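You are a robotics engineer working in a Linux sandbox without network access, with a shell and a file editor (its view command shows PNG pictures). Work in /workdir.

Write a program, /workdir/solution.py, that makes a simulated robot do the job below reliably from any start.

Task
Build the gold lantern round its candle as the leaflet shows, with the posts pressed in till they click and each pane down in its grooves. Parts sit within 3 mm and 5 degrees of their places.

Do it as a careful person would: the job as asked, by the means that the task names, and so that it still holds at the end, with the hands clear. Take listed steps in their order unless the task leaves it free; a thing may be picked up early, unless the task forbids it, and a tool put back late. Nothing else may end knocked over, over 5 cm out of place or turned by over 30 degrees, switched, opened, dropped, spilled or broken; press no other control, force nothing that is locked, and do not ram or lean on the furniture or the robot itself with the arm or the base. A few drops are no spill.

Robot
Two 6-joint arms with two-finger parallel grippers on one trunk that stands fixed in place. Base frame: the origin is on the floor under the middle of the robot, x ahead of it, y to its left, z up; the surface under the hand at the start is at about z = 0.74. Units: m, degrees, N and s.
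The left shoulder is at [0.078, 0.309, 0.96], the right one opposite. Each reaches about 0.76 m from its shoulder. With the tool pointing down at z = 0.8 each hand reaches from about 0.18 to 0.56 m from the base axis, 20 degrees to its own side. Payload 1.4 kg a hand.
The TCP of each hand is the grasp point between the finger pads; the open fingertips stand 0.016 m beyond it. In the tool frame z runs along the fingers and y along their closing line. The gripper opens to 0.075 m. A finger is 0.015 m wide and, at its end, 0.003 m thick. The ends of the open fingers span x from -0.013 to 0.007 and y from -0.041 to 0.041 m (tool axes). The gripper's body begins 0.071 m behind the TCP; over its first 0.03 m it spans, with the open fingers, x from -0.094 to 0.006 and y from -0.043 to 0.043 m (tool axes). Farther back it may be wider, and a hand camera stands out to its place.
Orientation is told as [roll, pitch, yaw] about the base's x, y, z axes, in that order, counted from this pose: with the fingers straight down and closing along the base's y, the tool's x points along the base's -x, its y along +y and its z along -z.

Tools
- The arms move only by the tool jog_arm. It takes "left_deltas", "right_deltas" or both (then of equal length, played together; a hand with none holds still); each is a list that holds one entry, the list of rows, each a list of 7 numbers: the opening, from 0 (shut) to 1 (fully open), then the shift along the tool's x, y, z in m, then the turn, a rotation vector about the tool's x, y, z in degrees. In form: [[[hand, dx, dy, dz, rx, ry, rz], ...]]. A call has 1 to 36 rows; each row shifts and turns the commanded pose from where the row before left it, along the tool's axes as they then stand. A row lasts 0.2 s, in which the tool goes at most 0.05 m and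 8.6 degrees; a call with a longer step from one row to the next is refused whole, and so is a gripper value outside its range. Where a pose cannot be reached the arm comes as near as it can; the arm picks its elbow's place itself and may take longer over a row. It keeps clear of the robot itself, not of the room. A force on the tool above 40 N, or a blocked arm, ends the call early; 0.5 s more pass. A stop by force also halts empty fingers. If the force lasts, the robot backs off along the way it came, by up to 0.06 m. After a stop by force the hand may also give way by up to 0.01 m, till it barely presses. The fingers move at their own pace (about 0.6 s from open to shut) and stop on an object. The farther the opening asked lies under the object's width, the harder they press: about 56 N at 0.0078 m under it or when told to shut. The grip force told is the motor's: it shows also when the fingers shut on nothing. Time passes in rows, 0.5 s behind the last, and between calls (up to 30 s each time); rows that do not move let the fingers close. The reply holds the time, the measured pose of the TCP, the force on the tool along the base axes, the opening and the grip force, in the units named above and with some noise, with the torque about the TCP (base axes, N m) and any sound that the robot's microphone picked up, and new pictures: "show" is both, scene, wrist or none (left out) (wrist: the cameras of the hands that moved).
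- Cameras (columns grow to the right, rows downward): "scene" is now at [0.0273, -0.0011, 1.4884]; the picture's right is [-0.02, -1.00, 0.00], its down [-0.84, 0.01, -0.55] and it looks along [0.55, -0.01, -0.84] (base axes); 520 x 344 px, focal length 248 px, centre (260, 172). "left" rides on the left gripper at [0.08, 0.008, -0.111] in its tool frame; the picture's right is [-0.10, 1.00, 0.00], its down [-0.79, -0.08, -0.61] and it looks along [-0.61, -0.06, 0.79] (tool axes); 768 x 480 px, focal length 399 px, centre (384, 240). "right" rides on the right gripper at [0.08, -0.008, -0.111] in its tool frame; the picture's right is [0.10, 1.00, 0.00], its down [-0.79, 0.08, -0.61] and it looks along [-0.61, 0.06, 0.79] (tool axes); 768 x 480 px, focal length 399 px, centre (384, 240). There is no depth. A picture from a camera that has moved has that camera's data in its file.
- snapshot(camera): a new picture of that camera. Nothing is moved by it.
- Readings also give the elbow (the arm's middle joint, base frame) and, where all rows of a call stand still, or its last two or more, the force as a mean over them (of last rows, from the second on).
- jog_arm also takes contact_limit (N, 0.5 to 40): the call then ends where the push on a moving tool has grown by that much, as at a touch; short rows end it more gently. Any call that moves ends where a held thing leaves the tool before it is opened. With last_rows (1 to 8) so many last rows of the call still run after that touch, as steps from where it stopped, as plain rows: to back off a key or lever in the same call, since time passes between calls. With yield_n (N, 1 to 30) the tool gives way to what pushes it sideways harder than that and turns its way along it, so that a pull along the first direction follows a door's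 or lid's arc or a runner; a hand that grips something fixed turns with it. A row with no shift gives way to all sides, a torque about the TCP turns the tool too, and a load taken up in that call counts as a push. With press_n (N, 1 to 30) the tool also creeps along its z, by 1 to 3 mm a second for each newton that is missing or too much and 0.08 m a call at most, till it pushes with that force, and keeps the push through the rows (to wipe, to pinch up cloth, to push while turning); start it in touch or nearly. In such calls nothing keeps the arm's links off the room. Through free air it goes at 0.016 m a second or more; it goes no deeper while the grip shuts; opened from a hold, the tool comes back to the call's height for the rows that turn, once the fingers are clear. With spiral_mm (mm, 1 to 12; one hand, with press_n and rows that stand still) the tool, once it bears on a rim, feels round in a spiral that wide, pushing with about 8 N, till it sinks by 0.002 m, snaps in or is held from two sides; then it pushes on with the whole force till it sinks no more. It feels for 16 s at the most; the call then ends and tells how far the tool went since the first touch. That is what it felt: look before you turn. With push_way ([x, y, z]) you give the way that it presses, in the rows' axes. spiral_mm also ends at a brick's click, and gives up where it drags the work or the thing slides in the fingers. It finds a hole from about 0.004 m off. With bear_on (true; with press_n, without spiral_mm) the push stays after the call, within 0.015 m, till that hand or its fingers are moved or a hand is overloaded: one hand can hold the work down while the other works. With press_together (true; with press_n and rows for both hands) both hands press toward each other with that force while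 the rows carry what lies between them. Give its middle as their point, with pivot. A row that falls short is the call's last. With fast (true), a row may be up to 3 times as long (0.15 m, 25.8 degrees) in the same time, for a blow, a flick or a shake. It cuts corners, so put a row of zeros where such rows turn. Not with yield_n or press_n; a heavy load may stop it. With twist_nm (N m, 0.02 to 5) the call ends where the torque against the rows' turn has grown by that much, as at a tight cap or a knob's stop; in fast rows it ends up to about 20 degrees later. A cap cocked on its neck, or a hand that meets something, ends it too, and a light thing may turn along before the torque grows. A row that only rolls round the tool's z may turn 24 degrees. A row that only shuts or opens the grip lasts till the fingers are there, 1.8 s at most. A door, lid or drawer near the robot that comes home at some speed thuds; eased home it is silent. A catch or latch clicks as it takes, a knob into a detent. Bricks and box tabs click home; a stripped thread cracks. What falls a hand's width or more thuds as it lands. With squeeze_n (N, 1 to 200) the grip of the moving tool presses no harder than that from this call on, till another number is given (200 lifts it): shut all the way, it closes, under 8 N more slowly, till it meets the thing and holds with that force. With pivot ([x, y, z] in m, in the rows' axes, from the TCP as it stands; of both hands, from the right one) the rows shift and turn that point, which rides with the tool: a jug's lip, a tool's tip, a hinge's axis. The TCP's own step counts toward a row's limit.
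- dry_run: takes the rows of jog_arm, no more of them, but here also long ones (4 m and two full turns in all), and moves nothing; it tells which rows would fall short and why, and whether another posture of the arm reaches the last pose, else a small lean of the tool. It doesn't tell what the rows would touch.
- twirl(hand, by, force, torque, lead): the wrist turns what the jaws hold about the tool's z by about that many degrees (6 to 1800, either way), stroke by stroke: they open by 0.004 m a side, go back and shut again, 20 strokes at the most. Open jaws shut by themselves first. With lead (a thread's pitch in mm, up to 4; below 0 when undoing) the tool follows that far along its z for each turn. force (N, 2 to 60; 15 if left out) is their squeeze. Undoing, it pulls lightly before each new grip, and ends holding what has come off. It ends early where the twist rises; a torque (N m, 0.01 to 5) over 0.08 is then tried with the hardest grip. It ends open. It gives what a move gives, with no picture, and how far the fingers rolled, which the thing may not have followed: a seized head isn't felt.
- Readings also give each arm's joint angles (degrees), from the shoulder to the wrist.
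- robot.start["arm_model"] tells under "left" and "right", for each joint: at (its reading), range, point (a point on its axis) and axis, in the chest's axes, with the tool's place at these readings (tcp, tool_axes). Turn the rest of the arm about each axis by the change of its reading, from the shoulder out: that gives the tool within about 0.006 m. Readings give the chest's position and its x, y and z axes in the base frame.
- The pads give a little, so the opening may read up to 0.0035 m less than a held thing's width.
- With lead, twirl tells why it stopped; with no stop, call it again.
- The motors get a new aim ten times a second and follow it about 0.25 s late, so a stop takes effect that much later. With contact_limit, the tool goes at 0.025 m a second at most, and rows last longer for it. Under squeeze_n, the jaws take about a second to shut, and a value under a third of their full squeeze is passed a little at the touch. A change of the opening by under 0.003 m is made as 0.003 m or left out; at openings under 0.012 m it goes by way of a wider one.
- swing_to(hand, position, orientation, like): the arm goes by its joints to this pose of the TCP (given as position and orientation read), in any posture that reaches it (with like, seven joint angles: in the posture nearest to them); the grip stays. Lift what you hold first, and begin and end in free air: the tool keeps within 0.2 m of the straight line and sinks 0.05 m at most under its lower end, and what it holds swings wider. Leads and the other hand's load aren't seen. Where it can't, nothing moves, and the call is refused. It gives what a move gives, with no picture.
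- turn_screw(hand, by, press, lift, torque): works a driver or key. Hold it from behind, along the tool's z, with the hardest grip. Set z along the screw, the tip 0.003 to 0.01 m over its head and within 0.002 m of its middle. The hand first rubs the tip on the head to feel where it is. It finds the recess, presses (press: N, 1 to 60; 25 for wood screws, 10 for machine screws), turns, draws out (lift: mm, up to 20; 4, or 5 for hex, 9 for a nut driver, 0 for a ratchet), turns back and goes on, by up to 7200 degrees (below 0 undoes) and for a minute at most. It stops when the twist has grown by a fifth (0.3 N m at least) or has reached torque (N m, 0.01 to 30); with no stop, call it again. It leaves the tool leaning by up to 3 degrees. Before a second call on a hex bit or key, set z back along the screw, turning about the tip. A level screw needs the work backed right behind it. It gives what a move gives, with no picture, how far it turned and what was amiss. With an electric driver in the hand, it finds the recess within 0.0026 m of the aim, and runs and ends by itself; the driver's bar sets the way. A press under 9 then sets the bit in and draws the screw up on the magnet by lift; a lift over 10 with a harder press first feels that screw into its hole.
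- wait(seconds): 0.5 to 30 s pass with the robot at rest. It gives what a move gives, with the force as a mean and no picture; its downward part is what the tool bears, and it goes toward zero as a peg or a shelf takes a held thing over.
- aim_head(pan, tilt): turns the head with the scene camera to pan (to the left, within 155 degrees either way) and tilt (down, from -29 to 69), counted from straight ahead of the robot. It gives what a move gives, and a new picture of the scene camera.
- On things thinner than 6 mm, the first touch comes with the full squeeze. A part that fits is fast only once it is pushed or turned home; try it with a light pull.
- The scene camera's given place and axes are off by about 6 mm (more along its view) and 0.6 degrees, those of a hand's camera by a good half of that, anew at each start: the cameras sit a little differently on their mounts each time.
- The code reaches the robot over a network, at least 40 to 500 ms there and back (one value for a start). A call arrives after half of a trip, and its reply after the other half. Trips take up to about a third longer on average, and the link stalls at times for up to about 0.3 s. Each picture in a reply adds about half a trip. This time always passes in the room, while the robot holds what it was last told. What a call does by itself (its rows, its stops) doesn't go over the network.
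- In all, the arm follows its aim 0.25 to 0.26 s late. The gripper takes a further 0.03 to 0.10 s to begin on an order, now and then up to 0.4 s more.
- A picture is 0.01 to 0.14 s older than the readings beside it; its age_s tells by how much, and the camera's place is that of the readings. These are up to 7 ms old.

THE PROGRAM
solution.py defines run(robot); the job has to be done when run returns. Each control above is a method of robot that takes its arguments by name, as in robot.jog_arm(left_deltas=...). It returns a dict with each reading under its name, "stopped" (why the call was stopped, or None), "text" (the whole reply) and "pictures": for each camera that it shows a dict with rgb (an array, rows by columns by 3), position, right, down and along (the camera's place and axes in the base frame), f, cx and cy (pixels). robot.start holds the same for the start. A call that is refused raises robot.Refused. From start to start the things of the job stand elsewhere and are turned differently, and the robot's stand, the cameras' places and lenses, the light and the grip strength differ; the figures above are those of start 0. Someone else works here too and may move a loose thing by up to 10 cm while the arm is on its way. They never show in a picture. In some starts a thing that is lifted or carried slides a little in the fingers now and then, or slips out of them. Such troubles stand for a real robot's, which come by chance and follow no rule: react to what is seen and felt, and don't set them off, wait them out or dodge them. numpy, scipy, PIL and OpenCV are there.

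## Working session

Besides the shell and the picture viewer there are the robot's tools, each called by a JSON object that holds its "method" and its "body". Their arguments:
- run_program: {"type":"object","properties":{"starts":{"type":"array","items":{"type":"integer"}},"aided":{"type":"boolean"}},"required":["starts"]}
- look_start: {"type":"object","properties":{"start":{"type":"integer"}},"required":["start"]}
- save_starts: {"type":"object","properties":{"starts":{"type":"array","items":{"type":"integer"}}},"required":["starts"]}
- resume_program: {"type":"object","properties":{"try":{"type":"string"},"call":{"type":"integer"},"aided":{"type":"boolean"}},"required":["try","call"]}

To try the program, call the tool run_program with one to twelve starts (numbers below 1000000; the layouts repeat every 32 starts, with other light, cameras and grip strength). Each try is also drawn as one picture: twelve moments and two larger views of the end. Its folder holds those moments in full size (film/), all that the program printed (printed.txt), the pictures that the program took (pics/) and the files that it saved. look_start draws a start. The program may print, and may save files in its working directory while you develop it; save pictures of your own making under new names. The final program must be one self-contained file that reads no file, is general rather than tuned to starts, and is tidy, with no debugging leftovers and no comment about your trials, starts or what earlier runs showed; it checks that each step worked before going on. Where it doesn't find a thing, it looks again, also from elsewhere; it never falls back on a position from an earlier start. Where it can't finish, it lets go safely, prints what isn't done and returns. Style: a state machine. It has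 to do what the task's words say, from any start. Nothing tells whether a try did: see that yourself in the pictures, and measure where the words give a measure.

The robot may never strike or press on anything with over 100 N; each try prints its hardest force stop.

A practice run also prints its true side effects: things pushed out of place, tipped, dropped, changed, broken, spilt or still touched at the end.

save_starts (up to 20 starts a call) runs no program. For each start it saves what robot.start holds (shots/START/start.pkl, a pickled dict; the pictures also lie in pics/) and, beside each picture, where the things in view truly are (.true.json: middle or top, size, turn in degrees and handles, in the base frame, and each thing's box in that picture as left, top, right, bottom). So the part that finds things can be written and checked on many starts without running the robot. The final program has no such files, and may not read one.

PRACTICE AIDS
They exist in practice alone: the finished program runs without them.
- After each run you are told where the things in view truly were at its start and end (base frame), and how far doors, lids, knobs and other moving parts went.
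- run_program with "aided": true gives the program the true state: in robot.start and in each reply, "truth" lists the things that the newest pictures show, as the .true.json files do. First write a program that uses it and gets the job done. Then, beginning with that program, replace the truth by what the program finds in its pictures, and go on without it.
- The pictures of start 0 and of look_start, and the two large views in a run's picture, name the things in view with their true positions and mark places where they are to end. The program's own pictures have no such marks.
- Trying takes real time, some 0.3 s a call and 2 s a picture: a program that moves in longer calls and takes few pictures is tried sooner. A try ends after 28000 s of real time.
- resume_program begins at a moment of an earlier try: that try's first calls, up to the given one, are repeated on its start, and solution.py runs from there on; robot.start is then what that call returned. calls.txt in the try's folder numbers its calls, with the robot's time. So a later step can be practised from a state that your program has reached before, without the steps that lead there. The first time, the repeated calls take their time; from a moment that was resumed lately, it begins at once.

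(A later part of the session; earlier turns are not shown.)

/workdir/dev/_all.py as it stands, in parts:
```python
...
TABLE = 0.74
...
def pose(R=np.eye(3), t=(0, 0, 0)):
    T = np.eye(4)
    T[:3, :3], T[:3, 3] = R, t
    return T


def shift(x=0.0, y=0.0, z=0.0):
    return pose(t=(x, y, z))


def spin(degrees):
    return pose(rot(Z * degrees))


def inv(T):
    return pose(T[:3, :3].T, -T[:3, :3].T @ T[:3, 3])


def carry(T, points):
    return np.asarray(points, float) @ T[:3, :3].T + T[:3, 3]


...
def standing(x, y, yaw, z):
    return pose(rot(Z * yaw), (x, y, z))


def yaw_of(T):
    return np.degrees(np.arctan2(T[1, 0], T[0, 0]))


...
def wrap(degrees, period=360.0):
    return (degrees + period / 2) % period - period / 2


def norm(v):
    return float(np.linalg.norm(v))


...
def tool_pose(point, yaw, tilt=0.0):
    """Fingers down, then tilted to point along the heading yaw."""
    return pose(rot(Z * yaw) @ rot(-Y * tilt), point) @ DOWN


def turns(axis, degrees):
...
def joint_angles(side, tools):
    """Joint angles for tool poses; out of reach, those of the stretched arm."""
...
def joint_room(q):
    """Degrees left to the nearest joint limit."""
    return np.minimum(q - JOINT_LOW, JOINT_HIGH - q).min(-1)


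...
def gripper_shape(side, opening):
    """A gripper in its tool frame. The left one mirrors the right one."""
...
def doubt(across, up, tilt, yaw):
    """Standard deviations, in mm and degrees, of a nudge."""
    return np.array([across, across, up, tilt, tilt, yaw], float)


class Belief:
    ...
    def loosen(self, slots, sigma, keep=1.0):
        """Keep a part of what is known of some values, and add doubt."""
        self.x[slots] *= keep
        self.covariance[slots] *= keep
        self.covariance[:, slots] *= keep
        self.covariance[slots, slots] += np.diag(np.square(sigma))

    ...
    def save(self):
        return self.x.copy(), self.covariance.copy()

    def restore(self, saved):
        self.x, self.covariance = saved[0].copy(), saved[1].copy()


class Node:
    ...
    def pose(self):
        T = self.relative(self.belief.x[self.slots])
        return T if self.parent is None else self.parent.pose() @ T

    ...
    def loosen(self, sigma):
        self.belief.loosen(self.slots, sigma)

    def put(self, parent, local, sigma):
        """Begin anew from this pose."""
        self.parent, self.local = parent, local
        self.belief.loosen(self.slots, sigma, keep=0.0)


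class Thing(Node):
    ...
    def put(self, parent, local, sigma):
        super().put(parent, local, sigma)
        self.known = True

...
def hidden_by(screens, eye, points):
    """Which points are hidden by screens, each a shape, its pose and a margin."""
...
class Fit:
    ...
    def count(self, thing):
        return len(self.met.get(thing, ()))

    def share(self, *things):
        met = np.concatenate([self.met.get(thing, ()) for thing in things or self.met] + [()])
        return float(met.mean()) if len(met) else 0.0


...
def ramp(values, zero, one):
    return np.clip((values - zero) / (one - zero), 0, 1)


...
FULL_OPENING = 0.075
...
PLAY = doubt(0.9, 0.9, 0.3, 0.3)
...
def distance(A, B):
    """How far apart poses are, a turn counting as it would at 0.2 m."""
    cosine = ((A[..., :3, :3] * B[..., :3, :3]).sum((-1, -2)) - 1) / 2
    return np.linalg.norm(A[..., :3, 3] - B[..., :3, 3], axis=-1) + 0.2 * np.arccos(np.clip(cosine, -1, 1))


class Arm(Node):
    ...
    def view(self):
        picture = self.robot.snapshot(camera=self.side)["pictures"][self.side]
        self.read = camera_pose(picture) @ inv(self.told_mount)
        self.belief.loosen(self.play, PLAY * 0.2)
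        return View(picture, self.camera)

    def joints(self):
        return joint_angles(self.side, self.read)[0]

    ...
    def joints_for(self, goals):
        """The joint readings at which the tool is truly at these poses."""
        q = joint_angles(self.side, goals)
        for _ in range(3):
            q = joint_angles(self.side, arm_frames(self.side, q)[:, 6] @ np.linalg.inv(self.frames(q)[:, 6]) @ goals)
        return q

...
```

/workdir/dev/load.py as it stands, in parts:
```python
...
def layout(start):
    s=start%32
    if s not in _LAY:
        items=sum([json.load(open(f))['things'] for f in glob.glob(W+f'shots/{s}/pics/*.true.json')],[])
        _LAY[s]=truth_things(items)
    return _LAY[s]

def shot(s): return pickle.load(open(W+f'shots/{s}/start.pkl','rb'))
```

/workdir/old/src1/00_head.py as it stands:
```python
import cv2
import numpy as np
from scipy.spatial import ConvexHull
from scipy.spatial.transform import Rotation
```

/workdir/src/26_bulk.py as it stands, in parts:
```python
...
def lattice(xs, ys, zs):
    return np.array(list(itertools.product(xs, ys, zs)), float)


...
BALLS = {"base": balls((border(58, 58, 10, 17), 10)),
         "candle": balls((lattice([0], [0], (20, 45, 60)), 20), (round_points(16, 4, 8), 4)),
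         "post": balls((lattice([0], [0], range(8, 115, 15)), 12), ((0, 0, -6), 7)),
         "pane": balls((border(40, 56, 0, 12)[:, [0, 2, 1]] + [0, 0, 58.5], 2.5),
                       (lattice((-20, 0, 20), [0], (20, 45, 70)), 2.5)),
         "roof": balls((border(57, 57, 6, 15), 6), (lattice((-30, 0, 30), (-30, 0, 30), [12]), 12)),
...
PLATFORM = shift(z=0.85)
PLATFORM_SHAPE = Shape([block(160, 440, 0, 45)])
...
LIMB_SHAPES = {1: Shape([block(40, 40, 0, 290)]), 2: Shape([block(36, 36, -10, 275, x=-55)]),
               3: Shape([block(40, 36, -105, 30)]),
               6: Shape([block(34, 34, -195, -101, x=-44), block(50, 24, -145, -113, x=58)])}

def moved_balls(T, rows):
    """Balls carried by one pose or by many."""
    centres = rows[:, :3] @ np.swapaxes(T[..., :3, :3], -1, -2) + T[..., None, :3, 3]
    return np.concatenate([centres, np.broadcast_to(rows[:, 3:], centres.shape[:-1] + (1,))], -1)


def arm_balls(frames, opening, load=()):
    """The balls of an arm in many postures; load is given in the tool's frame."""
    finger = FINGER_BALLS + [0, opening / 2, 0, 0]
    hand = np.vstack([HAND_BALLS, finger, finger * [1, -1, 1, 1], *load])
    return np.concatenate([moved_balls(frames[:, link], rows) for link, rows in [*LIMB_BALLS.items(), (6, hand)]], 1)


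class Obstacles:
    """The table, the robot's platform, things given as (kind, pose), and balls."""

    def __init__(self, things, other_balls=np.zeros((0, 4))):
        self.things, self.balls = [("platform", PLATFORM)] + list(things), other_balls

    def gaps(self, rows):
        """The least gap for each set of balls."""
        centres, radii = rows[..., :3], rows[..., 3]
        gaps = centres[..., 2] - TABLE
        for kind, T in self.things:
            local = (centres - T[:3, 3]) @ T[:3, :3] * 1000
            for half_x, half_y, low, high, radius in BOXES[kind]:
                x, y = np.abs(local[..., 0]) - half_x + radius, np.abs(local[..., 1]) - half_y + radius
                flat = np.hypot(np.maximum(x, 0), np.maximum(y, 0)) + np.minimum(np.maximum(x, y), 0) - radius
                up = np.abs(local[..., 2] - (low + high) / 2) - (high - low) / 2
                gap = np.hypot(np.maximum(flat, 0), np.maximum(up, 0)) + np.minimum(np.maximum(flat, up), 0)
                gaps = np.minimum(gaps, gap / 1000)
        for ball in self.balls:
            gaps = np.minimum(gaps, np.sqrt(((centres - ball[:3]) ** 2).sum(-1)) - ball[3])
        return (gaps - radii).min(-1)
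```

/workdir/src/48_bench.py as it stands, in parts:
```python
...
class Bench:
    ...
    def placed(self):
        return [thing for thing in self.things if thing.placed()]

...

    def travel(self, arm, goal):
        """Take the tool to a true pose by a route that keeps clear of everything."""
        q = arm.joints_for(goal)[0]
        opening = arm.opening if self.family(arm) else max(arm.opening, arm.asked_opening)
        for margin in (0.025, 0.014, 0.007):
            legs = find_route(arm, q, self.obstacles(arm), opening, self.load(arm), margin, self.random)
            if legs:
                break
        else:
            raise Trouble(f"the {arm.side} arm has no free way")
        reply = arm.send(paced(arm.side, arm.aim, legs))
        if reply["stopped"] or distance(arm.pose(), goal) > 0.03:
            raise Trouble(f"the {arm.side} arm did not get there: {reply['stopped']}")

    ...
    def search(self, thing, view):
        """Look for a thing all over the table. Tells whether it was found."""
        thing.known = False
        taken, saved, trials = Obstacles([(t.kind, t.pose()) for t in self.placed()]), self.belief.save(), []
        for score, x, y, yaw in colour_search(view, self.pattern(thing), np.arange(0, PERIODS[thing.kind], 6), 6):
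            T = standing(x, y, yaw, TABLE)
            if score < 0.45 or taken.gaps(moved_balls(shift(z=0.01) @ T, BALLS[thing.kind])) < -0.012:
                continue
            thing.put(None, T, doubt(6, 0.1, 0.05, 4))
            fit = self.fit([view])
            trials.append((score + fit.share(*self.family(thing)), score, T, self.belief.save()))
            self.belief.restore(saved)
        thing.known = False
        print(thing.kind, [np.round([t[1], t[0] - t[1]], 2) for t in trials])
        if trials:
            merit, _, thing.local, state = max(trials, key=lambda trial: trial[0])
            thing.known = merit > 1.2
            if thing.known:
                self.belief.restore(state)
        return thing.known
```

```bash
cd /workdir; python3 - <<'E'
s=open('/workdir/src/48_bench.py').read()
s=s.replace('''        print(thing.kind, [np.round([t[1], t[0] - t[1]], 2) for t in trials])\n''','').replace('merit > 1.2','merit > 1.45')
s=s.replace('''    def travel(self''','''    def judge(self, views):
        """Fit the belief to views. Gives the things that are seen where they are
        believed to be, and those that should show but do not."""
        def poor(fit):
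            return [thing for thing in fit.met if fit.count(thing) >= 25 and fit.share(thing) < 0.55]

        saved, things = self.belief.save(), self.placed()
        fit = self.fit(views)
        suspects, missing, astray = poor(fit), [], fit.share() < 0.55
        for _ in range(2):
            if not poor(fit):
                break
            self.belief.restore(saved)
            for thing in suspects:
                thing.loosen(self.stray(thing) * (thing not in missing))
            for arm in self.arms:
                self.belief.loosen(arm.play, PLAY * 4 * (astray and any(view.camera is arm.camera for view in views)))
            fit = self.fit(views, [thing for thing in things if thing not in missing])
            missing += poor(fit)
        if poor(fit) or fit.share() < 0.55:
            self.belief.restore(saved)
            return [], missing
        return [thing for thing in fit.met if fit.count(thing) >= 20 and fit.share(thing) >= 0.55], missing

    @staticmethod
    def stray(thing):
        """How far a thing may have got from its place and still be fitted."""
        if thing.parent is None:
            return doubt(7, 0.1, 0.05, 5)
        return doubt(3, 4, 3, 3) if isinstance(thing.parent, Arm) else doubt(1, 3, 1.5, 1.5)

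    def look(self, *arms):
        return self.judge([arm.view() for arm in arms])

    def travel(self''')
open('/workdir/src/48_bench.py','w').write(s)
E
cat > src/52_plan.py <<'E'
# --------------------------------------------------------------------------
# Choosing grips, a place to watch from, and a site for the base
# --------------------------------------------------------------------------
PAD = shift(-0.002, 0, 0.007)
SOCKETS = [spin(90 * k) @ shift(0.048, 0.048, 0.02) for k in range(4)]
GROOVES = [spin(90 * k) @ shift(0, 0.048, 0.02) for k in range(4)]
CANDLE_PLACE, ROOF_PLACE = shift(z=0.02), shift(z=0.134)


class Handling:
    """How a kind of thing is held. holds are (cost, tool pose in the thing's frame);
    the thing looks the same after a turn by period. Lengths are in m."""

    def __init__(self, holds, period, width, opening, back, lift, rise):
        self.costs, self.holds = (np.array(column) for column in zip(*holds))
        self.turns = turns(2, np.arange(0, 360, period))
        self.width, self.opening, self.back, self.lift, self.rise = width, opening, back, lift, rise

    def tools(self, T):
        """Tool poses for each hold and each turn, with the thing at T."""
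        return T @ self.turns @ self.holds[:, None]


def holds(point, yaws, tilts, best_tilt, at=PAD):
    return [(abs(tilt - best_tilt) / 60, tool_pose(point, yaw, tilt) @ inv(at)) for yaw in yaws for tilt in tilts]


HANDLING = {
    "candle": Handling(holds((0, 0, 0.045), [0], range(0, 66, 8), 16), 15, 0.04, 0.075, 0.055, 0.02, 0.025),
    "post": Handling(holds((0, 0, 0.087), [0], range(8, 56, 6), 22), 90, 0.018, 0.042, 0.055, 0.026, 0.026),
    "pane": Handling(holds((0, 0, 0.105), [0], range(-30, 46, 5), 20), 180, 0.004, 0.026, 0.04, 0.028, 0.132),
    "roof": Handling(holds((0, 0, 0.058), range(0, 90, 15), range(0, 46, 9), 18), 90, 0.028, 0.06, 0.045, 0.02, 0.022),
    "base": Handling(holds((0, 0, 0.0225), range(0, 90, 15), range(0, 41, 8), 8, shift(0.004, 0, 0.016)), 90,
                     0.05, 0.075, 0.04, 0.008, 0.008),
}


def ease(arm, handling, T, obstacles, lift):
    """For each hold and turn, from 1 down to 0 or less: how well the arm reaches
    a thing at T, lifts it and backs off from it, clear of the obstacles."""
    tools = handling.tools(T)
    flat = tools.reshape(-1, 4, 4)
    phases = np.stack([flat, flat @ shift(z=-handling.back), shift(z=lift) @ flat], 1)
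    quality = np.full(len(flat), -1.0)
    near = joint_room(joint_angles(arm.side, flat)) > -7
    if near.any():
        q = arm.joints_for(phases[near].reshape(-1, 4, 4))
        gaps = obstacles.gaps(arm_balls(arm.frames(q), handling.opening))
        quality[near] = np.minimum((joint_room(q) - 1) / 20, (gaps - 0.002) / 0.012).reshape(-1, 3).min(1)
    return np.minimum(quality, 1).reshape(tools.shape[:2])


def strain(quality):
    return np.where(quality > 0, (1 - quality) ** 2 * 2, np.inf)


def best_grip(bench, thing, goal, arms, handling=None):
    """The cheapest way to take a thing to a goal: (cost, arm, tool pose in the thing's frame)."""
    handling, options = handling or HANDLING[thing.kind], []
    for arm in arms:
        obstacles = bench.obstacles(arm, [thing], other_arm=False)
        take = strain(ease(arm, handling, thing.pose(), obstacles, handling.lift))
        leave = strain(ease(arm, handling, goal, obstacles, handling.rise)).min(1)
        costs = take + (leave + handling.costs)[:, None]
        hold, turn = np.unravel_index(costs.argmin(), costs.shape)
        options.append((costs[hold, turn], arm, handling.turns[turn] @ handling.holds[hold]))
    return min(options, key=lambda option: option[0])


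def best_turn(bench, arm, thing, goal, handling):
    """Of the poses at the goal that look alike, the easiest for a held thing, and its cost."""
    held = Handling([(0, inv(thing.pose()) @ arm.pose())], 360 / len(handling.turns), handling.width,
                    handling.opening, handling.back, handling.lift, handling.rise)
    costs = strain(ease(arm, held, goal, bench.obstacles(arm, other_arm=False), handling.rise))[0]
    costs = costs + 0.1 * distance(held.tools(goal)[0], arm.pose())
    return held.turns[costs.argmin()], costs.min()


def best_view(bench, arm, target, points, across=None, busy=None):
    """A tool pose from which the arm's camera sees points round a target well, if
    possible at right angles to a direction. busy gives tool poses and the load of
    the other arm, the first of them as it will stand for the picture."""
    obstacles, other = bench.obstacles(arm, other_arm=busy is None), bench.other(arm)
    screens = [(thing.shape, thing.pose(), -0.001) for thing in bench.placed() if thing.parent is not other]
    screens.append((PLATFORM_SHAPE, PLATFORM, 0.0))
    frames = other.frames(other.joints() if busy is None else other.joints_for(busy[0]))
    if busy is not None:
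        rows = arm_balls(frames, 0.05, busy[1]).reshape(-1, 4)
        obstacles.balls = rows[rows[:, 3] > 0.0095] + [0, 0, 0, 0.008]
    screens += [(shape, frames[0, link], 0.0) for link, shape in LIMB_SHAPES.items()]
    screens.append((gripper_shape(other.side, other.opening)[0], frames[0, 6], 0.0))
    tools, merits = [], []
    for yaw, slope, span in itertools.product(range(-180, 180, 15), (16, 26, 37, 49, 62), (0.23, 0.28, 0.34, 0.42)):
        way = -tool_pose((0, 0, 0), yaw, 90 - slope)[:3, 2]
        T = tool_pose((0, 0, 0), yaw, 62 - slope)
        T[:3, 3] = target + way * span - T[:3, :3] @ arm.camera.local[:3, 3]
        tools.append(T)
        merits.append((1.15 - (0 if across is None else (way @ across) ** 2)) * np.cos(np.radians(slope - 20)) / span)
    tools, merits = np.array(tools), np.array(merits)
    near = joint_room(joint_angles(arm.side, tools)) > 8
    tools, merits = tools[near], merits[near]
    q = arm.joints_for(tools)
    rows = arm_balls(arm.frames(q), FULL_OPENING)
    inside = (np.abs(rows[..., :2]) + rows[..., 3:] < np.maximum((0.55, 0.56), np.abs(target[:2]))).all((1, 2))
    free = inside & (joint_room(q) > 4) & (obstacles.gaps(rows) > 0.018)
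    own, best = gripper_shape(arm.side, FULL_OPENING)[0], (0.0, None)
    for merit, T in sorted(zip(merits[free], tools[free]), key=lambda pair: -pair[0]):
        if merit <= best[0]:
            break
        camera = T @ arm.camera.local
        seen = carry(inv(camera), points)
        shown = (np.abs(seen[:, :2]) < seen[:, 2:] * (0.9, 0.57)).all(1)
        shown &= ~hidden_by(screens + [(own, T, 0.003)], camera[:3, 3], points)
        merit *= shown.mean() ** 2 * (1 - 0.3 * min(1, float(distance(T, arm.pose())) / 0.3))
        best = max(best, (merit, T), key=lambda pair: pair[0])
    return best[1]


def site_cost(bench, site, movable):
    """How hard it would be to build on a base at this site; infinite if it cannot be done."""
    lantern = [("post", site @ socket) for socket in SOCKETS]
    cost = 0.0
    for arm, parts, places in ((bench.left, bench.posts, SOCKETS), (bench.right, bench.panes, GROOVES),
                               (bench.left, [bench.roof], [ROOF_PLACE])):
        handling, worst = HANDLING[parts[0].kind], 0.0
        obstacles = bench.obstacles(arm, movable + parts[:1] * (len(parts) == 1), other_arm=False)
        leave = [strain(ease(arm, handling, site @ place, obstacles, handling.rise)).min(1) for place in places]
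        for part in (part for part in parts if part.placed() and part.parent is not bench.base):
            around = bench.obstacles(arm, movable + parts, other_arm=False)
            take = strain(ease(arm, handling, part.pose(), around, handling.lift)).min(1)
            if take.min() == np.inf:
                take = handling.costs
            else:
                around.things += lantern
                take = strain(ease(arm, handling, part.pose(), around, handling.lift)).min(1)
            worst = max(worst, *[(take + place + handling.costs).min() for place in leave])
        cost += worst
    return cost


def best_site(bench, movable):
    """Where the base should stand, and the cost. Things in movable are not in the way."""
    here = bench.base.pose()
    others = Obstacles([(thing.kind, thing.pose()) for thing in bench.placed() if thing not in movable])
    sites = [here] + [standing(x, y, yaw, TABLE) for x, y, yaw in
                      lattice(np.arange(0.28, 0.45, 0.02), np.arange(-0.21, 0.1, 0.02), (-12, 3, 18))]
    gaps = others.gaps(moved_balls(shift(z=0.08) @ np.array(sites), BALLS["base"]))
    gaps = np.minimum(gaps, Obstacles(others.things[1:]).gaps(moved_balls(shift(z=0.012) @ np.array(sites), BALLS["base"])) + 0.0)
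    return sites, gaps


E
python3 - <<'E'
s=open('/workdir/src/52_plan.py').read()
s=s[:s.index('def best_site')]+'''def best_site(bench, movable):
    """Where the base should stand, and the cost. Things in movable are not in the way."""
    here = bench.base.pose()
    others = Obstacles([(thing.kind, thing.pose()) for thing in bench.placed() if thing not in movable], table=False)
    sites = np.array([standing(x, y, yaw, TABLE) for x, y, yaw in
                      lattice(np.arange(0.28, 0.45, 0.02), np.arange(-0.21, 0.1, 0.02), (-12, 3, 18))])
    gaps = others.gaps(moved_balls(sites, BALLS["base"]))
    guesses = np.linalg.norm(sites[:, :2, 3] - (0.33, -0.06), axis=1) * 4 + np.abs(sites[:, 1, 0] - 0.05) * 0.5
    guesses += np.where(gaps > 0.015, ramp(gaps, 0.05, 0.015) * 0.5, np.inf)
    best = (site_cost(bench, here, movable) - 0.2 + norm(here[:2, 3] - (0.33, -0.06)) * 4, here)
    for _ in range(12):
        k = guesses.argmin()
        if guesses[k] < best[0]:
            best = min(best, (guesses[k] + site_cost(bench, sites[k], movable), sites[k]), key=lambda pair: pair[0])
        guesses[distance(sites, sites[k]) < 0.03] = np.inf
    return best


'''
open('/workdir/src/52_plan.py','w').write(s)
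s=open('/workdir/src/26_bulk.py').read()
s=s.replace('''other_balls=np.zeros((0, 4))):
        self.things, self.balls = [("platform", PLATFORM)] + list(things), other_balls''','''other_balls=(), table=True):
        self.things, self.balls = [("platform", PLATFORM)] + list(things), other_balls
        self.floor = TABLE if table else 0.0''').replace("centres[..., 2] - TABLE","centres[..., 2] - self.floor")
open('/workdir/src/26_bulk.py','w').write(s)
s=open('/workdir/src/48_bench.py').read()
s=s.replace("for t in self.placed()]), self.belief.save(), []","for t in self.placed()], table=False), self.belief.save(), []").replace("moved_balls(shift(z=0.01) @ T,","moved_balls(T,")
open('/workdir/src/48_bench.py','w').write(s)
E
cat >> dev/load.py <<'E'
class Fake:
    def __init__(s,d): s.start=d
    def snapshot(s,camera): return s.start
def true_bench(s):
    B=Bench(Fake(shot(s)));L=layout(s);tr=dict(L)
    for k,blk,z in(('post','post block',0),('pane','pane block',0)):
        P=[T for kk,T in L if kk==k]
        if blk not in tr: tr[blk]=standing(*np.mean([T[:2,3] for T in P],0),yaw_of(P[0]),.74)
    for th in B.things[:5]: th.put(None,tr[th.kind],np.zeros(6))
    return B
E
cat > dev/p1.py <<'E'
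from load import *
for s in range(32):
    B=true_bench(s);t=time.time();o='%2d'%s
    for mov in([B.base],[B.base,B.candle]):
        c,T=best_site(B,mov);o+=' | %.2f %s %3d'%(c,T[:2,3],wrap(yaw_of(T),90))
    g=best_grip(B,B.base,T,B.arms);o+=' | base %.2f %s'%(g[0],g[1].side)
    g=best_grip(B,B.candle,T@CANDLE_PLACE,B.arms);o+=' | candle %.2f %s'%(g[0],g[1].side)
    g=best_grip(B,B.candle,B.base.pose()@CANDLE_PLACE,B.arms);o+=' first %.2f %s'%(g[0],g[1].side)
    print(o,round(time.time()-t,1))
E
cd dev; python3 p1.py
```

```text
 0 | 0.62 [ 0.32 -0.05]   3 | 0.62 [ 0.32 -0.05]   3 | base 0.00 right | candle 0.00 left first 0.13 right 4.6
 1 | 0.46 [ 0.32 -0.05]   3 | 0.46 [ 0.32 -0.05]   3 | base 0.00 left | candle 0.27 left first 0.27 left 4.5
 2 | 0.71 [ 0.32 -0.05]   3 | 0.71 [ 0.32 -0.05]   3 | base 0.00 left | candle 0.00 right first 0.00 right 4.4
 3 | 0.44 [ 0.32 -0.05]   3 | 0.44 [ 0.32 -0.05]   3 | base 0.00 left | candle 0.00 left first 0.00 left 4.5
 4 | 0.56 [ 0.32 -0.05]   3 | 0.56 [ 0.32 -0.05]   3 | base 0.00 left | candle 0.29 right first 0.29 right 4.3
 5 | 1.33 [ 0.28 -0.01]   3 | 1.00 [ 0.28 -0.05]   3 | base 0.00 left | candle 0.00 right first 0.00 right 4.2
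 6 | 0.24 [ 0.32 -0.05]   3 | 0.24 [ 0.32 -0.05]   3 | base 0.00 left | candle 0.00 right first 0.00 right 3.6
 7 | 0.25 [ 0.3  -0.05]   3 | 0.23 [ 0.32 -0.05]   3 | base 0.00 right | candle 0.00 left first 0.00 right 2.7
 8 | 1.68 [ 0.44 -0.07] -12 | 0.96 [ 0.28 -0.15] -12 | base 0.00 right | candle 0.00 right first 0.00 right 4.9
 9 | 0.87 [ 0.32 -0.05]   3 | 0.87 [ 0.32 -0.05]   3 | base 0.00 right | candle 1.53 right first 1.53 right 5.3
10 | 0.23 [ 0.32 -0.05]   3 | 0.23 [ 0.32 -0.05]   3 | base 0.00 left | candle 0.00 right first 0.00 right 3.2
11 | 0.66 [0.36 0.03]   3 | 0.66 [0.36 0.03]   3 | base 0.00 left | candle 0.32 right first 0.32 right 5.3
12 | 0.71 [ 0.34 -0.01]   3 | 0.32 [ 0.28 -0.05]   3 | base 0.00 left | candle 0.27 left first 0.27 left 5.6
13 | 0.69 [ 0.28 -0.13]   3 | 0.69 [ 0.28 -0.13]   3 | base 0.00 right | candle 0.00 right first 0.00 right 5.1
14 | 0.32 [ 0.28 -0.05]   3 | 0.32 [ 0.28 -0.05]   3 | base 0.00 right | candle 0.01 left first 0.13 right 5.3
15 | 0.23 [ 0.32 -0.05]   3 | 0.23 [ 0.32 -0.05]   3 | base 0.00 right | candle 0.00 right first 0.00 right 3.0
16 | 2.09 [ 0.32 -0.05]   3 | 2.09 [ 0.32 -0.05]   3 | base 0.00 left | candle 0.00 right first 0.00 right 5.5
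17 | 0.99 [ 0.36 -0.05]   3 | 0.99 [ 0.36 -0.05]   3 | base 0.00 right | candle 0.00 left first 0.13 left 5.4
18 | 1.22 [ 0.28 -0.15]   3 | 1.22 [ 0.28 -0.15]   3 | base 0.00 right | candle 0.00 right first 0.00 right 6.0
19 | 0.93 [ 0.34 -0.09]   3 | 0.36 [ 0.32 -0.05]   3 | base 0.00 right | candle 0.00 left first 0.00 right 5.6
20 | 0.36 [ 0.32 -0.05]   3 | 0.36 [ 0.32 -0.05]   3 | base 0.00 left | candle 0.00 right first 0.00 right 5.2
21 | 0.98 [ 0.32 -0.01]   3 | 0.81 [ 0.32 -0.05]   3 | base 0.00 right | candle 0.00 left first 0.00 left 5.3
22 | 0.99 [0.3  0.01]   3 | 0.40 [ 0.32 -0.01]   3 | base 0.00 left | candle 0.00 left first 0.00 left 5.0
23 | 0.24 [ 0.32 -0.07]   3 | 0.24 [ 0.32 -0.07]   3 | base 0.13 right | candle 0.00 left first 0.13 right 3.4
24 | 0.40 [ 0.32 -0.01]   3 | 0.30 [ 0.32 -0.03]   3 | base 0.00 left | candle 0.00 left first 0.00 left 3.9
25 | 0.44 [ 0.32 -0.01]   3 | 0.44 [ 0.32 -0.01]   3 | base 0.00 left | candle 0.00 right first 0.13 left 4.9
26 | 0.67 [ 0.32 -0.05]   3 | 0.67 [ 0.32 -0.05]   3 | base 0.27 left | candle 0.00 right first 0.18 right 5.7
27 | 0.42 [ 0.3  -0.01]   3 | 0.23 [ 0.32 -0.05]   3 | base 0.00 left | candle 0.00 right first 0.00 right 3.9
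28 | 0.87 [ 0.32 -0.05]   3 | 0.80 [ 0.32 -0.11]   3 | base 0.00 left | candle 0.00 right first 0.00 right 6.1
29 | 0.86 [ 0.34 -0.07] -12 | 0.42 [ 0.28 -0.11]   3 | base 0.00 right | candle 0.00 left first 0.00 left 5.0
30 | 1.11 [ 0.28 -0.09]   3 | 1.11 [ 0.28 -0.09]   3 | base 0.00 left | candle 0.00 right first 0.00 right 5.3
31 | 0.23 [ 0.32 -0.05]   3 | 0.23 [ 0.32 -0.05]   3 | base 0.00 right | candle 0.00 right first 0.00 right 3.9
```

```bash
cd /workdir; ls -la . src dev runs; wc -l src/*
```

```text
.:
total 48
drwxr-xr-x 10 agent agent 4096 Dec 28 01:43 .
drwxr-xr-x 22 root  root  4096 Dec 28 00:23 ..
drwxr-xr-x  2 agent agent 4096 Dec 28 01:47 dev
drwxr-xr-x  3 agent agent 4096 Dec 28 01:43 old
drwxr-xr-x  2 agent agent 4096 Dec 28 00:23 pics
drwxr-xr-x 11 agent agent 4096 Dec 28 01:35 runs
drwxr-xr-x 34 agent agent 4096 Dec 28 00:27 shots
-rw-r--r--  1 agent agent 4851 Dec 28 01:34 solution.py
drwxr-xr-x  2 agent agent 4096 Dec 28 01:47 src
drwxr-xr-x  3 agent agent 4096 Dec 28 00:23 start0
drwxr-xr-x  2 agent agent 4096 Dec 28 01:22 view

dev:
total 276
drwxr-xr-x  2 agent agent  4096 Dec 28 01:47 .
drwxr-xr-x 10 agent agent  4096 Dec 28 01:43 ..
-rw-r--r--  1 agent agent 61497 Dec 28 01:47 _all.py
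-rw-r--r--  1 agent agent  1268 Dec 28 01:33 c1.py
-rw-r--r--  1 agent agent  1572 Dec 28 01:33 c2.py
-rw-r--r--  1 agent agent  2153 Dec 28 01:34 c3.py
-rw-r--r--  1 agent agent   501 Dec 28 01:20 cams.py
-rw-r--r--  1 agent agent   581 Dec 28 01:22 crop.py
-rw-r--r--  1 agent agent 50759 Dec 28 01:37 e1.pkl
-rw-r--r--  1 agent agent  1898 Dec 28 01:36 e1.py
-rw-r--r--  1 agent agent  1082 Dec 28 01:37 e2.py
-rw-r--r--  1 agent agent  1111 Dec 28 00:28 exp1.py
-rw-r--r--  1 agent agent  1043 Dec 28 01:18 exp2.py
-rw-r--r--  1 agent agent  1230 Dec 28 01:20 exp3.py
-rw-r--r--  1 agent agent  1191 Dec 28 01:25 exp4.py
-rw-r--r--  1 agent agent  1599 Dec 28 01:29 exp5.py
-rw-r--r--  1 agent agent  1151 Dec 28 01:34 exp6.py
-rw-r--r--  1 agent agent  1859 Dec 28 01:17 kin.py
-rw-r--r--  1 agent agent   833 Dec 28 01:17 kin0.py
-rw-r--r--  1 agent agent  1213 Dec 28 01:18 kin_.py
-rw-r--r--  1 agent agent  1488 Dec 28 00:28 lib0.py
-rw-r--r--  1 agent agent  2487 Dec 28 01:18 lib1.py
-rw-r--r--  1 agent agent  2047 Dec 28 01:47 load.py
-rw-r--r--  1 agent agent   705 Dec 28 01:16 mont.py
-rw-r--r--  1 agent agent   505 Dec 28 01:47 p1.py
-rw-r--r--  1 agent agent   737 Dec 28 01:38 r1.py
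-rw-r--r--  1 agent agent  1141 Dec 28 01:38 r2.py
-rw-r--r--  1 agent agent  1342 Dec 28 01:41 s1.py
-rw-r--r--  1 agent agent  1000 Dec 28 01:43 s2.py
-rw-r--r--  1 agent agent   892 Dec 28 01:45 s3.py
-rw-r--r--  1 agent agent   570 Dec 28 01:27 show.py
-rw-r--r--  1 agent agent   990 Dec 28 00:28 survey.py
-rw-r--r--  1 agent agent   840 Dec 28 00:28 survey2.py
-rw-r--r--  1 agent agent   448 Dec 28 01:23 t1.py
-rw-r--r--  1 agent agent   898 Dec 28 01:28 t2.py
-rw-r--r--  1 agent agent  1120 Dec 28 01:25 t3.py
-rw-r--r--  1 agent agent  1592 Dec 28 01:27 t4.py
-rw-r--r--  1 agent agent  1555 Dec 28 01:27 t5.py
-rw-r--r--  1 agent agent   882 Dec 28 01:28 t6.py
-rw-r--r--  1 agent agent  2158 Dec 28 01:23 vis0.py
-rw-r--r--  1 agent agent   809 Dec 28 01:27 z.py
-rw-r--r--  1 agent agent  1040 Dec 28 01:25 zoom.py

runs:
total 44
drwxr-xr-x 11 agent agent 4096 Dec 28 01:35 .
drwxr-xr-x 10 agent agent 4096 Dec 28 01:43 ..
drwxr-xr-x  3 agent agent 4096 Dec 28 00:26 002_start1
drwxr-xr-x  4 agent agent 4096 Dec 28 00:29 004_start0
drwxr-xr-x  4 agent agent 4096 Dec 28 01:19 005_start6
drwxr-xr-x  4 agent agent 4096 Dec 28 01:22 006_start6
drwxr-xr-x  4 agent agent 4096 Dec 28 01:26 007_start6
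drwxr-xr-x  4 agent agent 4096 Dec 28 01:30 008_start6
drwxr-xr-x  4 agent agent 4096 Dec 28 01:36 009_start15
drwxr-xr-x  4 agent agent 4096 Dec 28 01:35 009_start2
drwxr-xr-x  4 agent agent 4096 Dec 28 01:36 009_start3

src:
total 96
drwxr-xr-x  2 agent agent  4096 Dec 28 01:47 .
drwxr-xr-x 10 agent agent  4096 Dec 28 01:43 ..
-rw-r--r--  1 agent agent   187 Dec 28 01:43 00_head.py
-rw-r--r--  1 agent agent  1998 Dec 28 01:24 10_geometry.py
-rw-r--r--  1 agent agent  3568 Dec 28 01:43 12_kinematics.py
-rw-r--r--  1 agent agent  3046 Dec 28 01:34 20_shapes_core.py
-rw-r--r--  1 agent agent  1246 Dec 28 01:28 22_gripper.py
-rw-r--r--  1 agent agent  3617 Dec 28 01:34 24_parts.py
-rw-r--r--  1 agent agent  4892 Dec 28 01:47 26_bulk.py
-rw-r--r--  1 agent agent  3361 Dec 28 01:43 28_belief.py
-rw-r--r--  1 agent agent 10883 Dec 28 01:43 30_vision.py
-rw-r--r--  1 agent agent  4193 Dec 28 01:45 32_search.py
-rw-r--r--  1 agent agent  5418 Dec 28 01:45 40_arm.py
-rw-r--r--  1 agent agent  3095 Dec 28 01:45 44_route.py
-rw-r--r--  1 agent agent  7130 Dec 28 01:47 48_bench.py
-rw-r--r--  1 agent agent  8863 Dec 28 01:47 52_plan.py
   10 src/00_head.py
   90 src/10_geometry.py
   79 src/12_kinematics.py
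   77 src/20_shapes_core.py
   21 src/22_gripper.py
   69 src/24_parts.py
   88 src/26_bulk.py
   91 src/28_belief.py
  214 src/30_vision.py
   76 src/32_search.py
  115 src/40_arm.py
   68 src/44_route.py
  148 src/48_bench.py
  158 src/52_plan.py
 1304 total
```

```bash
cd /workdir; cat src/00_head.py src/10_geometry.py src/12_kinematics.py src/20_shapes_core.py src/22_gripper.py
```

```text
import itertools

import cv2
import numpy as np
from scipy.sparse.csgraph import dijkstra
from scipy.spatial import ConvexHull
from scipy.spatial.transform import Rotation

TABLE = 0.74

# --------------------------------------------------------------------------
# Rigid geometry. Poses are 4 x 4 matrices in metres; angles are in degrees.
# --------------------------------------------------------------------------
X, Y, Z = np.eye(3)


def rot(vector):
    """Rotation matrix of a rotation vector in degrees."""
    return cv2.Rodrigues(np.radians(np.asarray(vector, float)))[0]


def rotvec(R):
    return Rotation.from_matrix(R).as_rotvec(degrees=True)


def pose(R=np.eye(3), t=(0, 0, 0)):
    T = np.eye(4)
    T[:3, :3], T[:3, 3] = R, t
    return T


def shift(x=0.0, y=0.0, z=0.0):
    return pose(t=(x, y, z))


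def spin(degrees):
    return pose(rot(Z * degrees))


def inv(T):
    return pose(T[:3, :3].T, -T[:3, :3].T @ T[:3, 3])


def carry(T, points):
    return np.asarray(points, float) @ T[:3, :3].T + T[:3, 3]


def nudge(x):
    """Small pose from three shifts in mm and three turns in degrees."""
    return pose(rot(x[3:6]), np.asarray(x[:3], float) / 1000)


def offset(T):
    """The inverse of nudge."""
    return np.r_[T[:3, 3] * 1000, rotvec(T[:3, :3])]


def about(point, T):
    """The motion T, done with its origin at a point."""
    return pose(t=point) @ T @ pose(t=-np.asarray(point))


def standing(x, y, yaw, z):
    return pose(rot(Z * yaw), (x, y, z))


def yaw_of(T):
    return np.degrees(np.arctan2(T[1, 0], T[0, 0]))


def lean_of(T):
    return np.degrees(np.arccos(np.clip(T[2, 2], -1, 1)))


def bearing(v):
    return np.degrees(np.arctan2(v[1], v[0]))


def heading(degrees):
    return rot(Z * degrees)[:, 0]


def wrap(degrees, period=360.0):
    return (degrees + period / 2) % period - period / 2


def norm(v):
    return float(np.linalg.norm(v))


def unit(v):
    return np.asarray(v, float) / norm(v)


def blend(A, B, part):
    """The pose that lies a part of the straight way from A to B."""
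    turn = rotvec(A[:3, :3].T @ B[:3, :3])
    return pose(A[:3, :3] @ rot(turn * part), A[:3, 3] + (B[:3, 3] - A[:3, 3]) * part)


# --------------------------------------------------------------------------
# The arms' kinematics, for many postures at once
# --------------------------------------------------------------------------
SIDES = {"left": 1, "right": -1}
DOWN = pose(np.diag([-1.0, 1, -1]))
JOINT_LOW = np.array([-148, -88, 20, -88, 2, -118.0])
JOINT_HIGH = np.array([173, 118, 175, 88, 178, 118.0])
JOINT_AXES = (2, 1, 1, 1, 0, 2)
UPPER_ARM, FOREARM, ELBOW_OFFSET, WRIST_LINK = 0.264, 0.245, 0.06, 0.074
HAND_TO_TCP = shift(-0.044, 0, -0.1663) @ DOWN


def arm_foot(side):
    return np.array([0.06, 0.3 * SIDES[side], 0.96])


def tool_pose(point, yaw, tilt=0.0):
    """Fingers down, then tilted to point along the heading yaw."""
    return pose(rot(Z * yaw) @ rot(-Y * tilt), point) @ DOWN


def turns(axis, degrees):
    T = np.tile(np.eye(4), (len(degrees), 1, 1))
    a, b = (axis + 1) % 3, (axis + 2) % 3
    T[:, a, a] = T[:, b, b] = np.cos(np.radians(degrees))
    T[:, b, a] = np.sin(np.radians(degrees))
    T[:, a, b] = -T[:, b, a]
    return T


def arm_frames(side, q):
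    """The frames of the six joints and of the tool, for each row of q."""
    s, q = SIDES[side], np.atleast_2d(q)
    angles = (q - [0, 0, 0, 180, 90, 0]) * [-s, 1, 1, 1, s, s]
    links = (pose(t=arm_foot(side)), shift(0.02), shift(z=UPPER_ARM), shift(-ELBOW_OFFSET, 0, FOREARM),
             shift(z=-WRIST_LINK), np.eye(4))
    frames = [np.eye(4)]
    for link, axis, angle in zip(links, JOINT_AXES, angles.T):
        frames.append(frames[-1] @ link @ turns(axis, angle))
    return np.stack(frames[1:] + [frames[-1] @ HAND_TO_TCP], 1)


def joint_angles(side, tools):
    """Joint angles for tool poses; out of reach, those of the stretched arm."""
    s, hands = SIDES[side], np.reshape(tools, (-1, 4, 4)) @ inv(HAND_TO_TCP)
    w = hands[:, :3, 3] - arm_foot(side)
    swing = np.degrees(np.arctan2(w[:, 1], w[:, 0]))
    hands = turns(2, -swing) @ hands
    pitch = np.arctan2(hands[:, 0, 2], hands[:, 2, 2])
    sideways = -np.degrees(np.arcsin(np.clip(hands[:, 1, 2], -1, 1)))
    out = np.hypot(w[:, 0], w[:, 1]) - 0.02 + WRIST_LINK * np.sin(pitch)
    up = w[:, 2] + WRIST_LINK * np.cos(pitch)
    lower = np.hypot(FOREARM, ELBOW_OFFSET)
    bend = np.arccos(np.clip((out ** 2 + up ** 2 - UPPER_ARM ** 2 - lower ** 2) / (2 * UPPER_ARM * lower), -1, 1))
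    shoulder = np.degrees(np.arctan2(out, up) - np.arctan2(lower * np.sin(bend), UPPER_ARM + lower * np.cos(bend)))
    elbow = np.degrees(bend + np.arctan2(ELBOW_OFFSET, FOREARM))
    hands = turns(0, -sideways) @ turns(1, -np.degrees(pitch)) @ hands
    roll = np.degrees(np.arctan2(hands[:, 1, 0], hands[:, 0, 0]))
    wrist = wrap(np.degrees(pitch) - shoulder - elbow + 180)
    return np.stack([-s * swing, shoulder, elbow, wrist, 90 + s * sideways, s * roll], 1)


def joint_room(q):
    """Degrees left to the nearest joint limit."""
    return np.minimum(q - JOINT_LOW, JOINT_HIGH - q).min(-1)


def weight_torques(frames):
    """Roughly what the arm's own weight asks of each joint, in N m."""
    places = frames[:, :, :3, 3]
    masses = ((1, 1.0, (places[:, 1] + places[:, 2]) / 2), (2, 1.0, (places[:, 2] + places[:, 3]) / 2),
              (3, 0.45, places[:, 4]), (5, 0.9, places[:, 5] - 0.056 * frames[:, 5, :3, 2]))
    torques = np.zeros((len(frames), 6))
    for joint, axis in enumerate(JOINT_AXES):
        lever = sum(mass * (at - places[:, joint]) for link, mass, at in masses if link >= joint)
        torques[:, joint] = (frames[:, joint, :3, axis] * np.cross(lever, -9.8 * Z)).sum(1)
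    return torques


# --------------------------------------------------------------------------
# Shapes: convex solids that hide things, and edges that show in pictures
# --------------------------------------------------------------------------
def hull(points):
    """A convex solid, as the planes round some points given in mm."""
    planes = ConvexHull(np.asarray(points, float) / 1000).equations
    return planes[np.unique(planes.round(4), axis=0, return_index=True)[1]]


def corners(half_x, half_y, z, x=0.0, y=0.0):
    return [(x + a * half_x, y + b * half_y, z) for a, b in ((-1, -1), (1, -1), (1, 1), (-1, 1))]


def block(half_x, half_y, low, high, x=0.0, y=0.0):
    return hull(corners(half_x, half_y, low, x, y) + corners(half_x, half_y, high, x, y))


def round_points(radius, z, count):
    angles = np.linspace(0, 2 * np.pi, count, endpoint=False)
    return np.stack([radius * np.cos(angles), radius * np.sin(angles), np.full(count, float(z))], 1)


def cylinder(radius, low, high):
    return hull(np.vstack([round_points(radius, z, 16) for z in (low, high)]))


def line(a, b, step=4.0, trim=1.5):
    """Edge samples (point, direction) between two points given in mm."""
    a, b = np.asarray(a, float), np.asarray(b, float)
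    length, way = norm(b - a), unit(b - a)
    trim = min(trim, length / 4)
    places = np.linspace(trim, length - trim, max(2, int(round(length / step))))
    return np.hstack([(a + way * places[:, None]) / 1000, np.tile(way, (len(places), 1))])


def outline(points, step=4.0):
    return np.vstack([line(a, b, step) for a, b in zip(points, list(points[1:]) + [points[0]])])


def box_edges(half_x, half_y, low, high, step):
    bottom, top = corners(half_x, half_y, low), corners(half_x, half_y, high)
    return [outline(bottom, step), outline(top, step)] + [line(a, b, step) for a, b in zip(bottom, top)]


def circle(radius, z, count):
    points = round_points(radius, z, count)
    return np.hstack([points / 1000, np.cross(Z, points) / radius])


def turned(edges, degrees):
    R = rot(Z * degrees)
    return np.hstack([edges[:, :3] @ R.T, edges[:, 3:] @ R.T])


def fourfold(edges):
    return np.vstack([turned(edges, 90 * k) for k in range(4)])


def flanks(radius, low, high, eye, step=3.0):
    """The two lines along which the eye sees an upright cylinder end."""
    spread = np.degrees(np.arccos(min(1.0, radius / 1000 / norm(eye[:2]))))
    feet = [heading(bearing(eye) + side * spread) * radius for side in (-1, 1)]
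    return np.vstack([line(foot + Z * low, foot + Z * high, step) for foot in feet])


class Shape:
    """extra(eye) gives the edges that depend on the viewpoint. A warm shape
    is redder than whatever is usually behind it."""

    def __init__(self, solids, edges=(), extra=None, warm=False):
        self.solids, self.extra, self.warm = list(solids), extra, warm
        self.edges = np.vstack(list(edges)) if len(edges) else np.zeros((0, 6))

    def edges_from(self, eye):
        return self.edges if self.extra is None else np.vstack([self.edges, self.extra(eye)])


def gripper_shape(side, opening):
    """A gripper in its tool frame. The left one mirrors the right one."""
    half, mirror = opening * 500, 1 if side == "right" else -1
    solids, edges = [block(50, 45, -101, -69, x=-44), block(4, 30, -70, -61, 1, -mirror * (half - 5))], []
    for sign in (-1, 1):
        def at(x, y, z):
            return x, sign * (y + half), z
        root = [at(6.8, 7.6, -12), at(6.8, 0.5, -12), at(-28, 0.6, -12), at(-28, 7.6, -12)]
        solids.append(hull(root + [at(x, y, 15.5) for x in (6.8, -4.6) for y in (0, 2.7)]))
        solids.append(hull(root + [at(x, y, z) for x in (6.8, -62) for y in (3, 25) for z in (-51, -68)]))
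        edges += [line(at(6.8, 2.65, 15.2), at(6.8, 7.6, -12), 2.8),
                  line(at(6.8, 7.6, -12), at(6.8, 22.7, -48), 3),
                  line(at(-4.6, 0, 15.2), at(-18.2, 0.1, 0), 2.4),
                  line(at(-18.2, 0.1, 0), at(-40.2, 1.6, -25), 3.5),
                  line(at(6.8, 0.5, 15.2), at(6.8, 2.2, 15.2), 0.5, 0.2),
                  line(at(6.8, 0, 15.2), at(-4.6, 0, 15.2), 3.3)]
    if opening > 0.05:
        edges.append(line((4.3, mirror * (28 - half), -61.3), (4.3, mirror * (14 - half), -61.3), 1.5))
    return Shape(solids), Shape([], edges)
```

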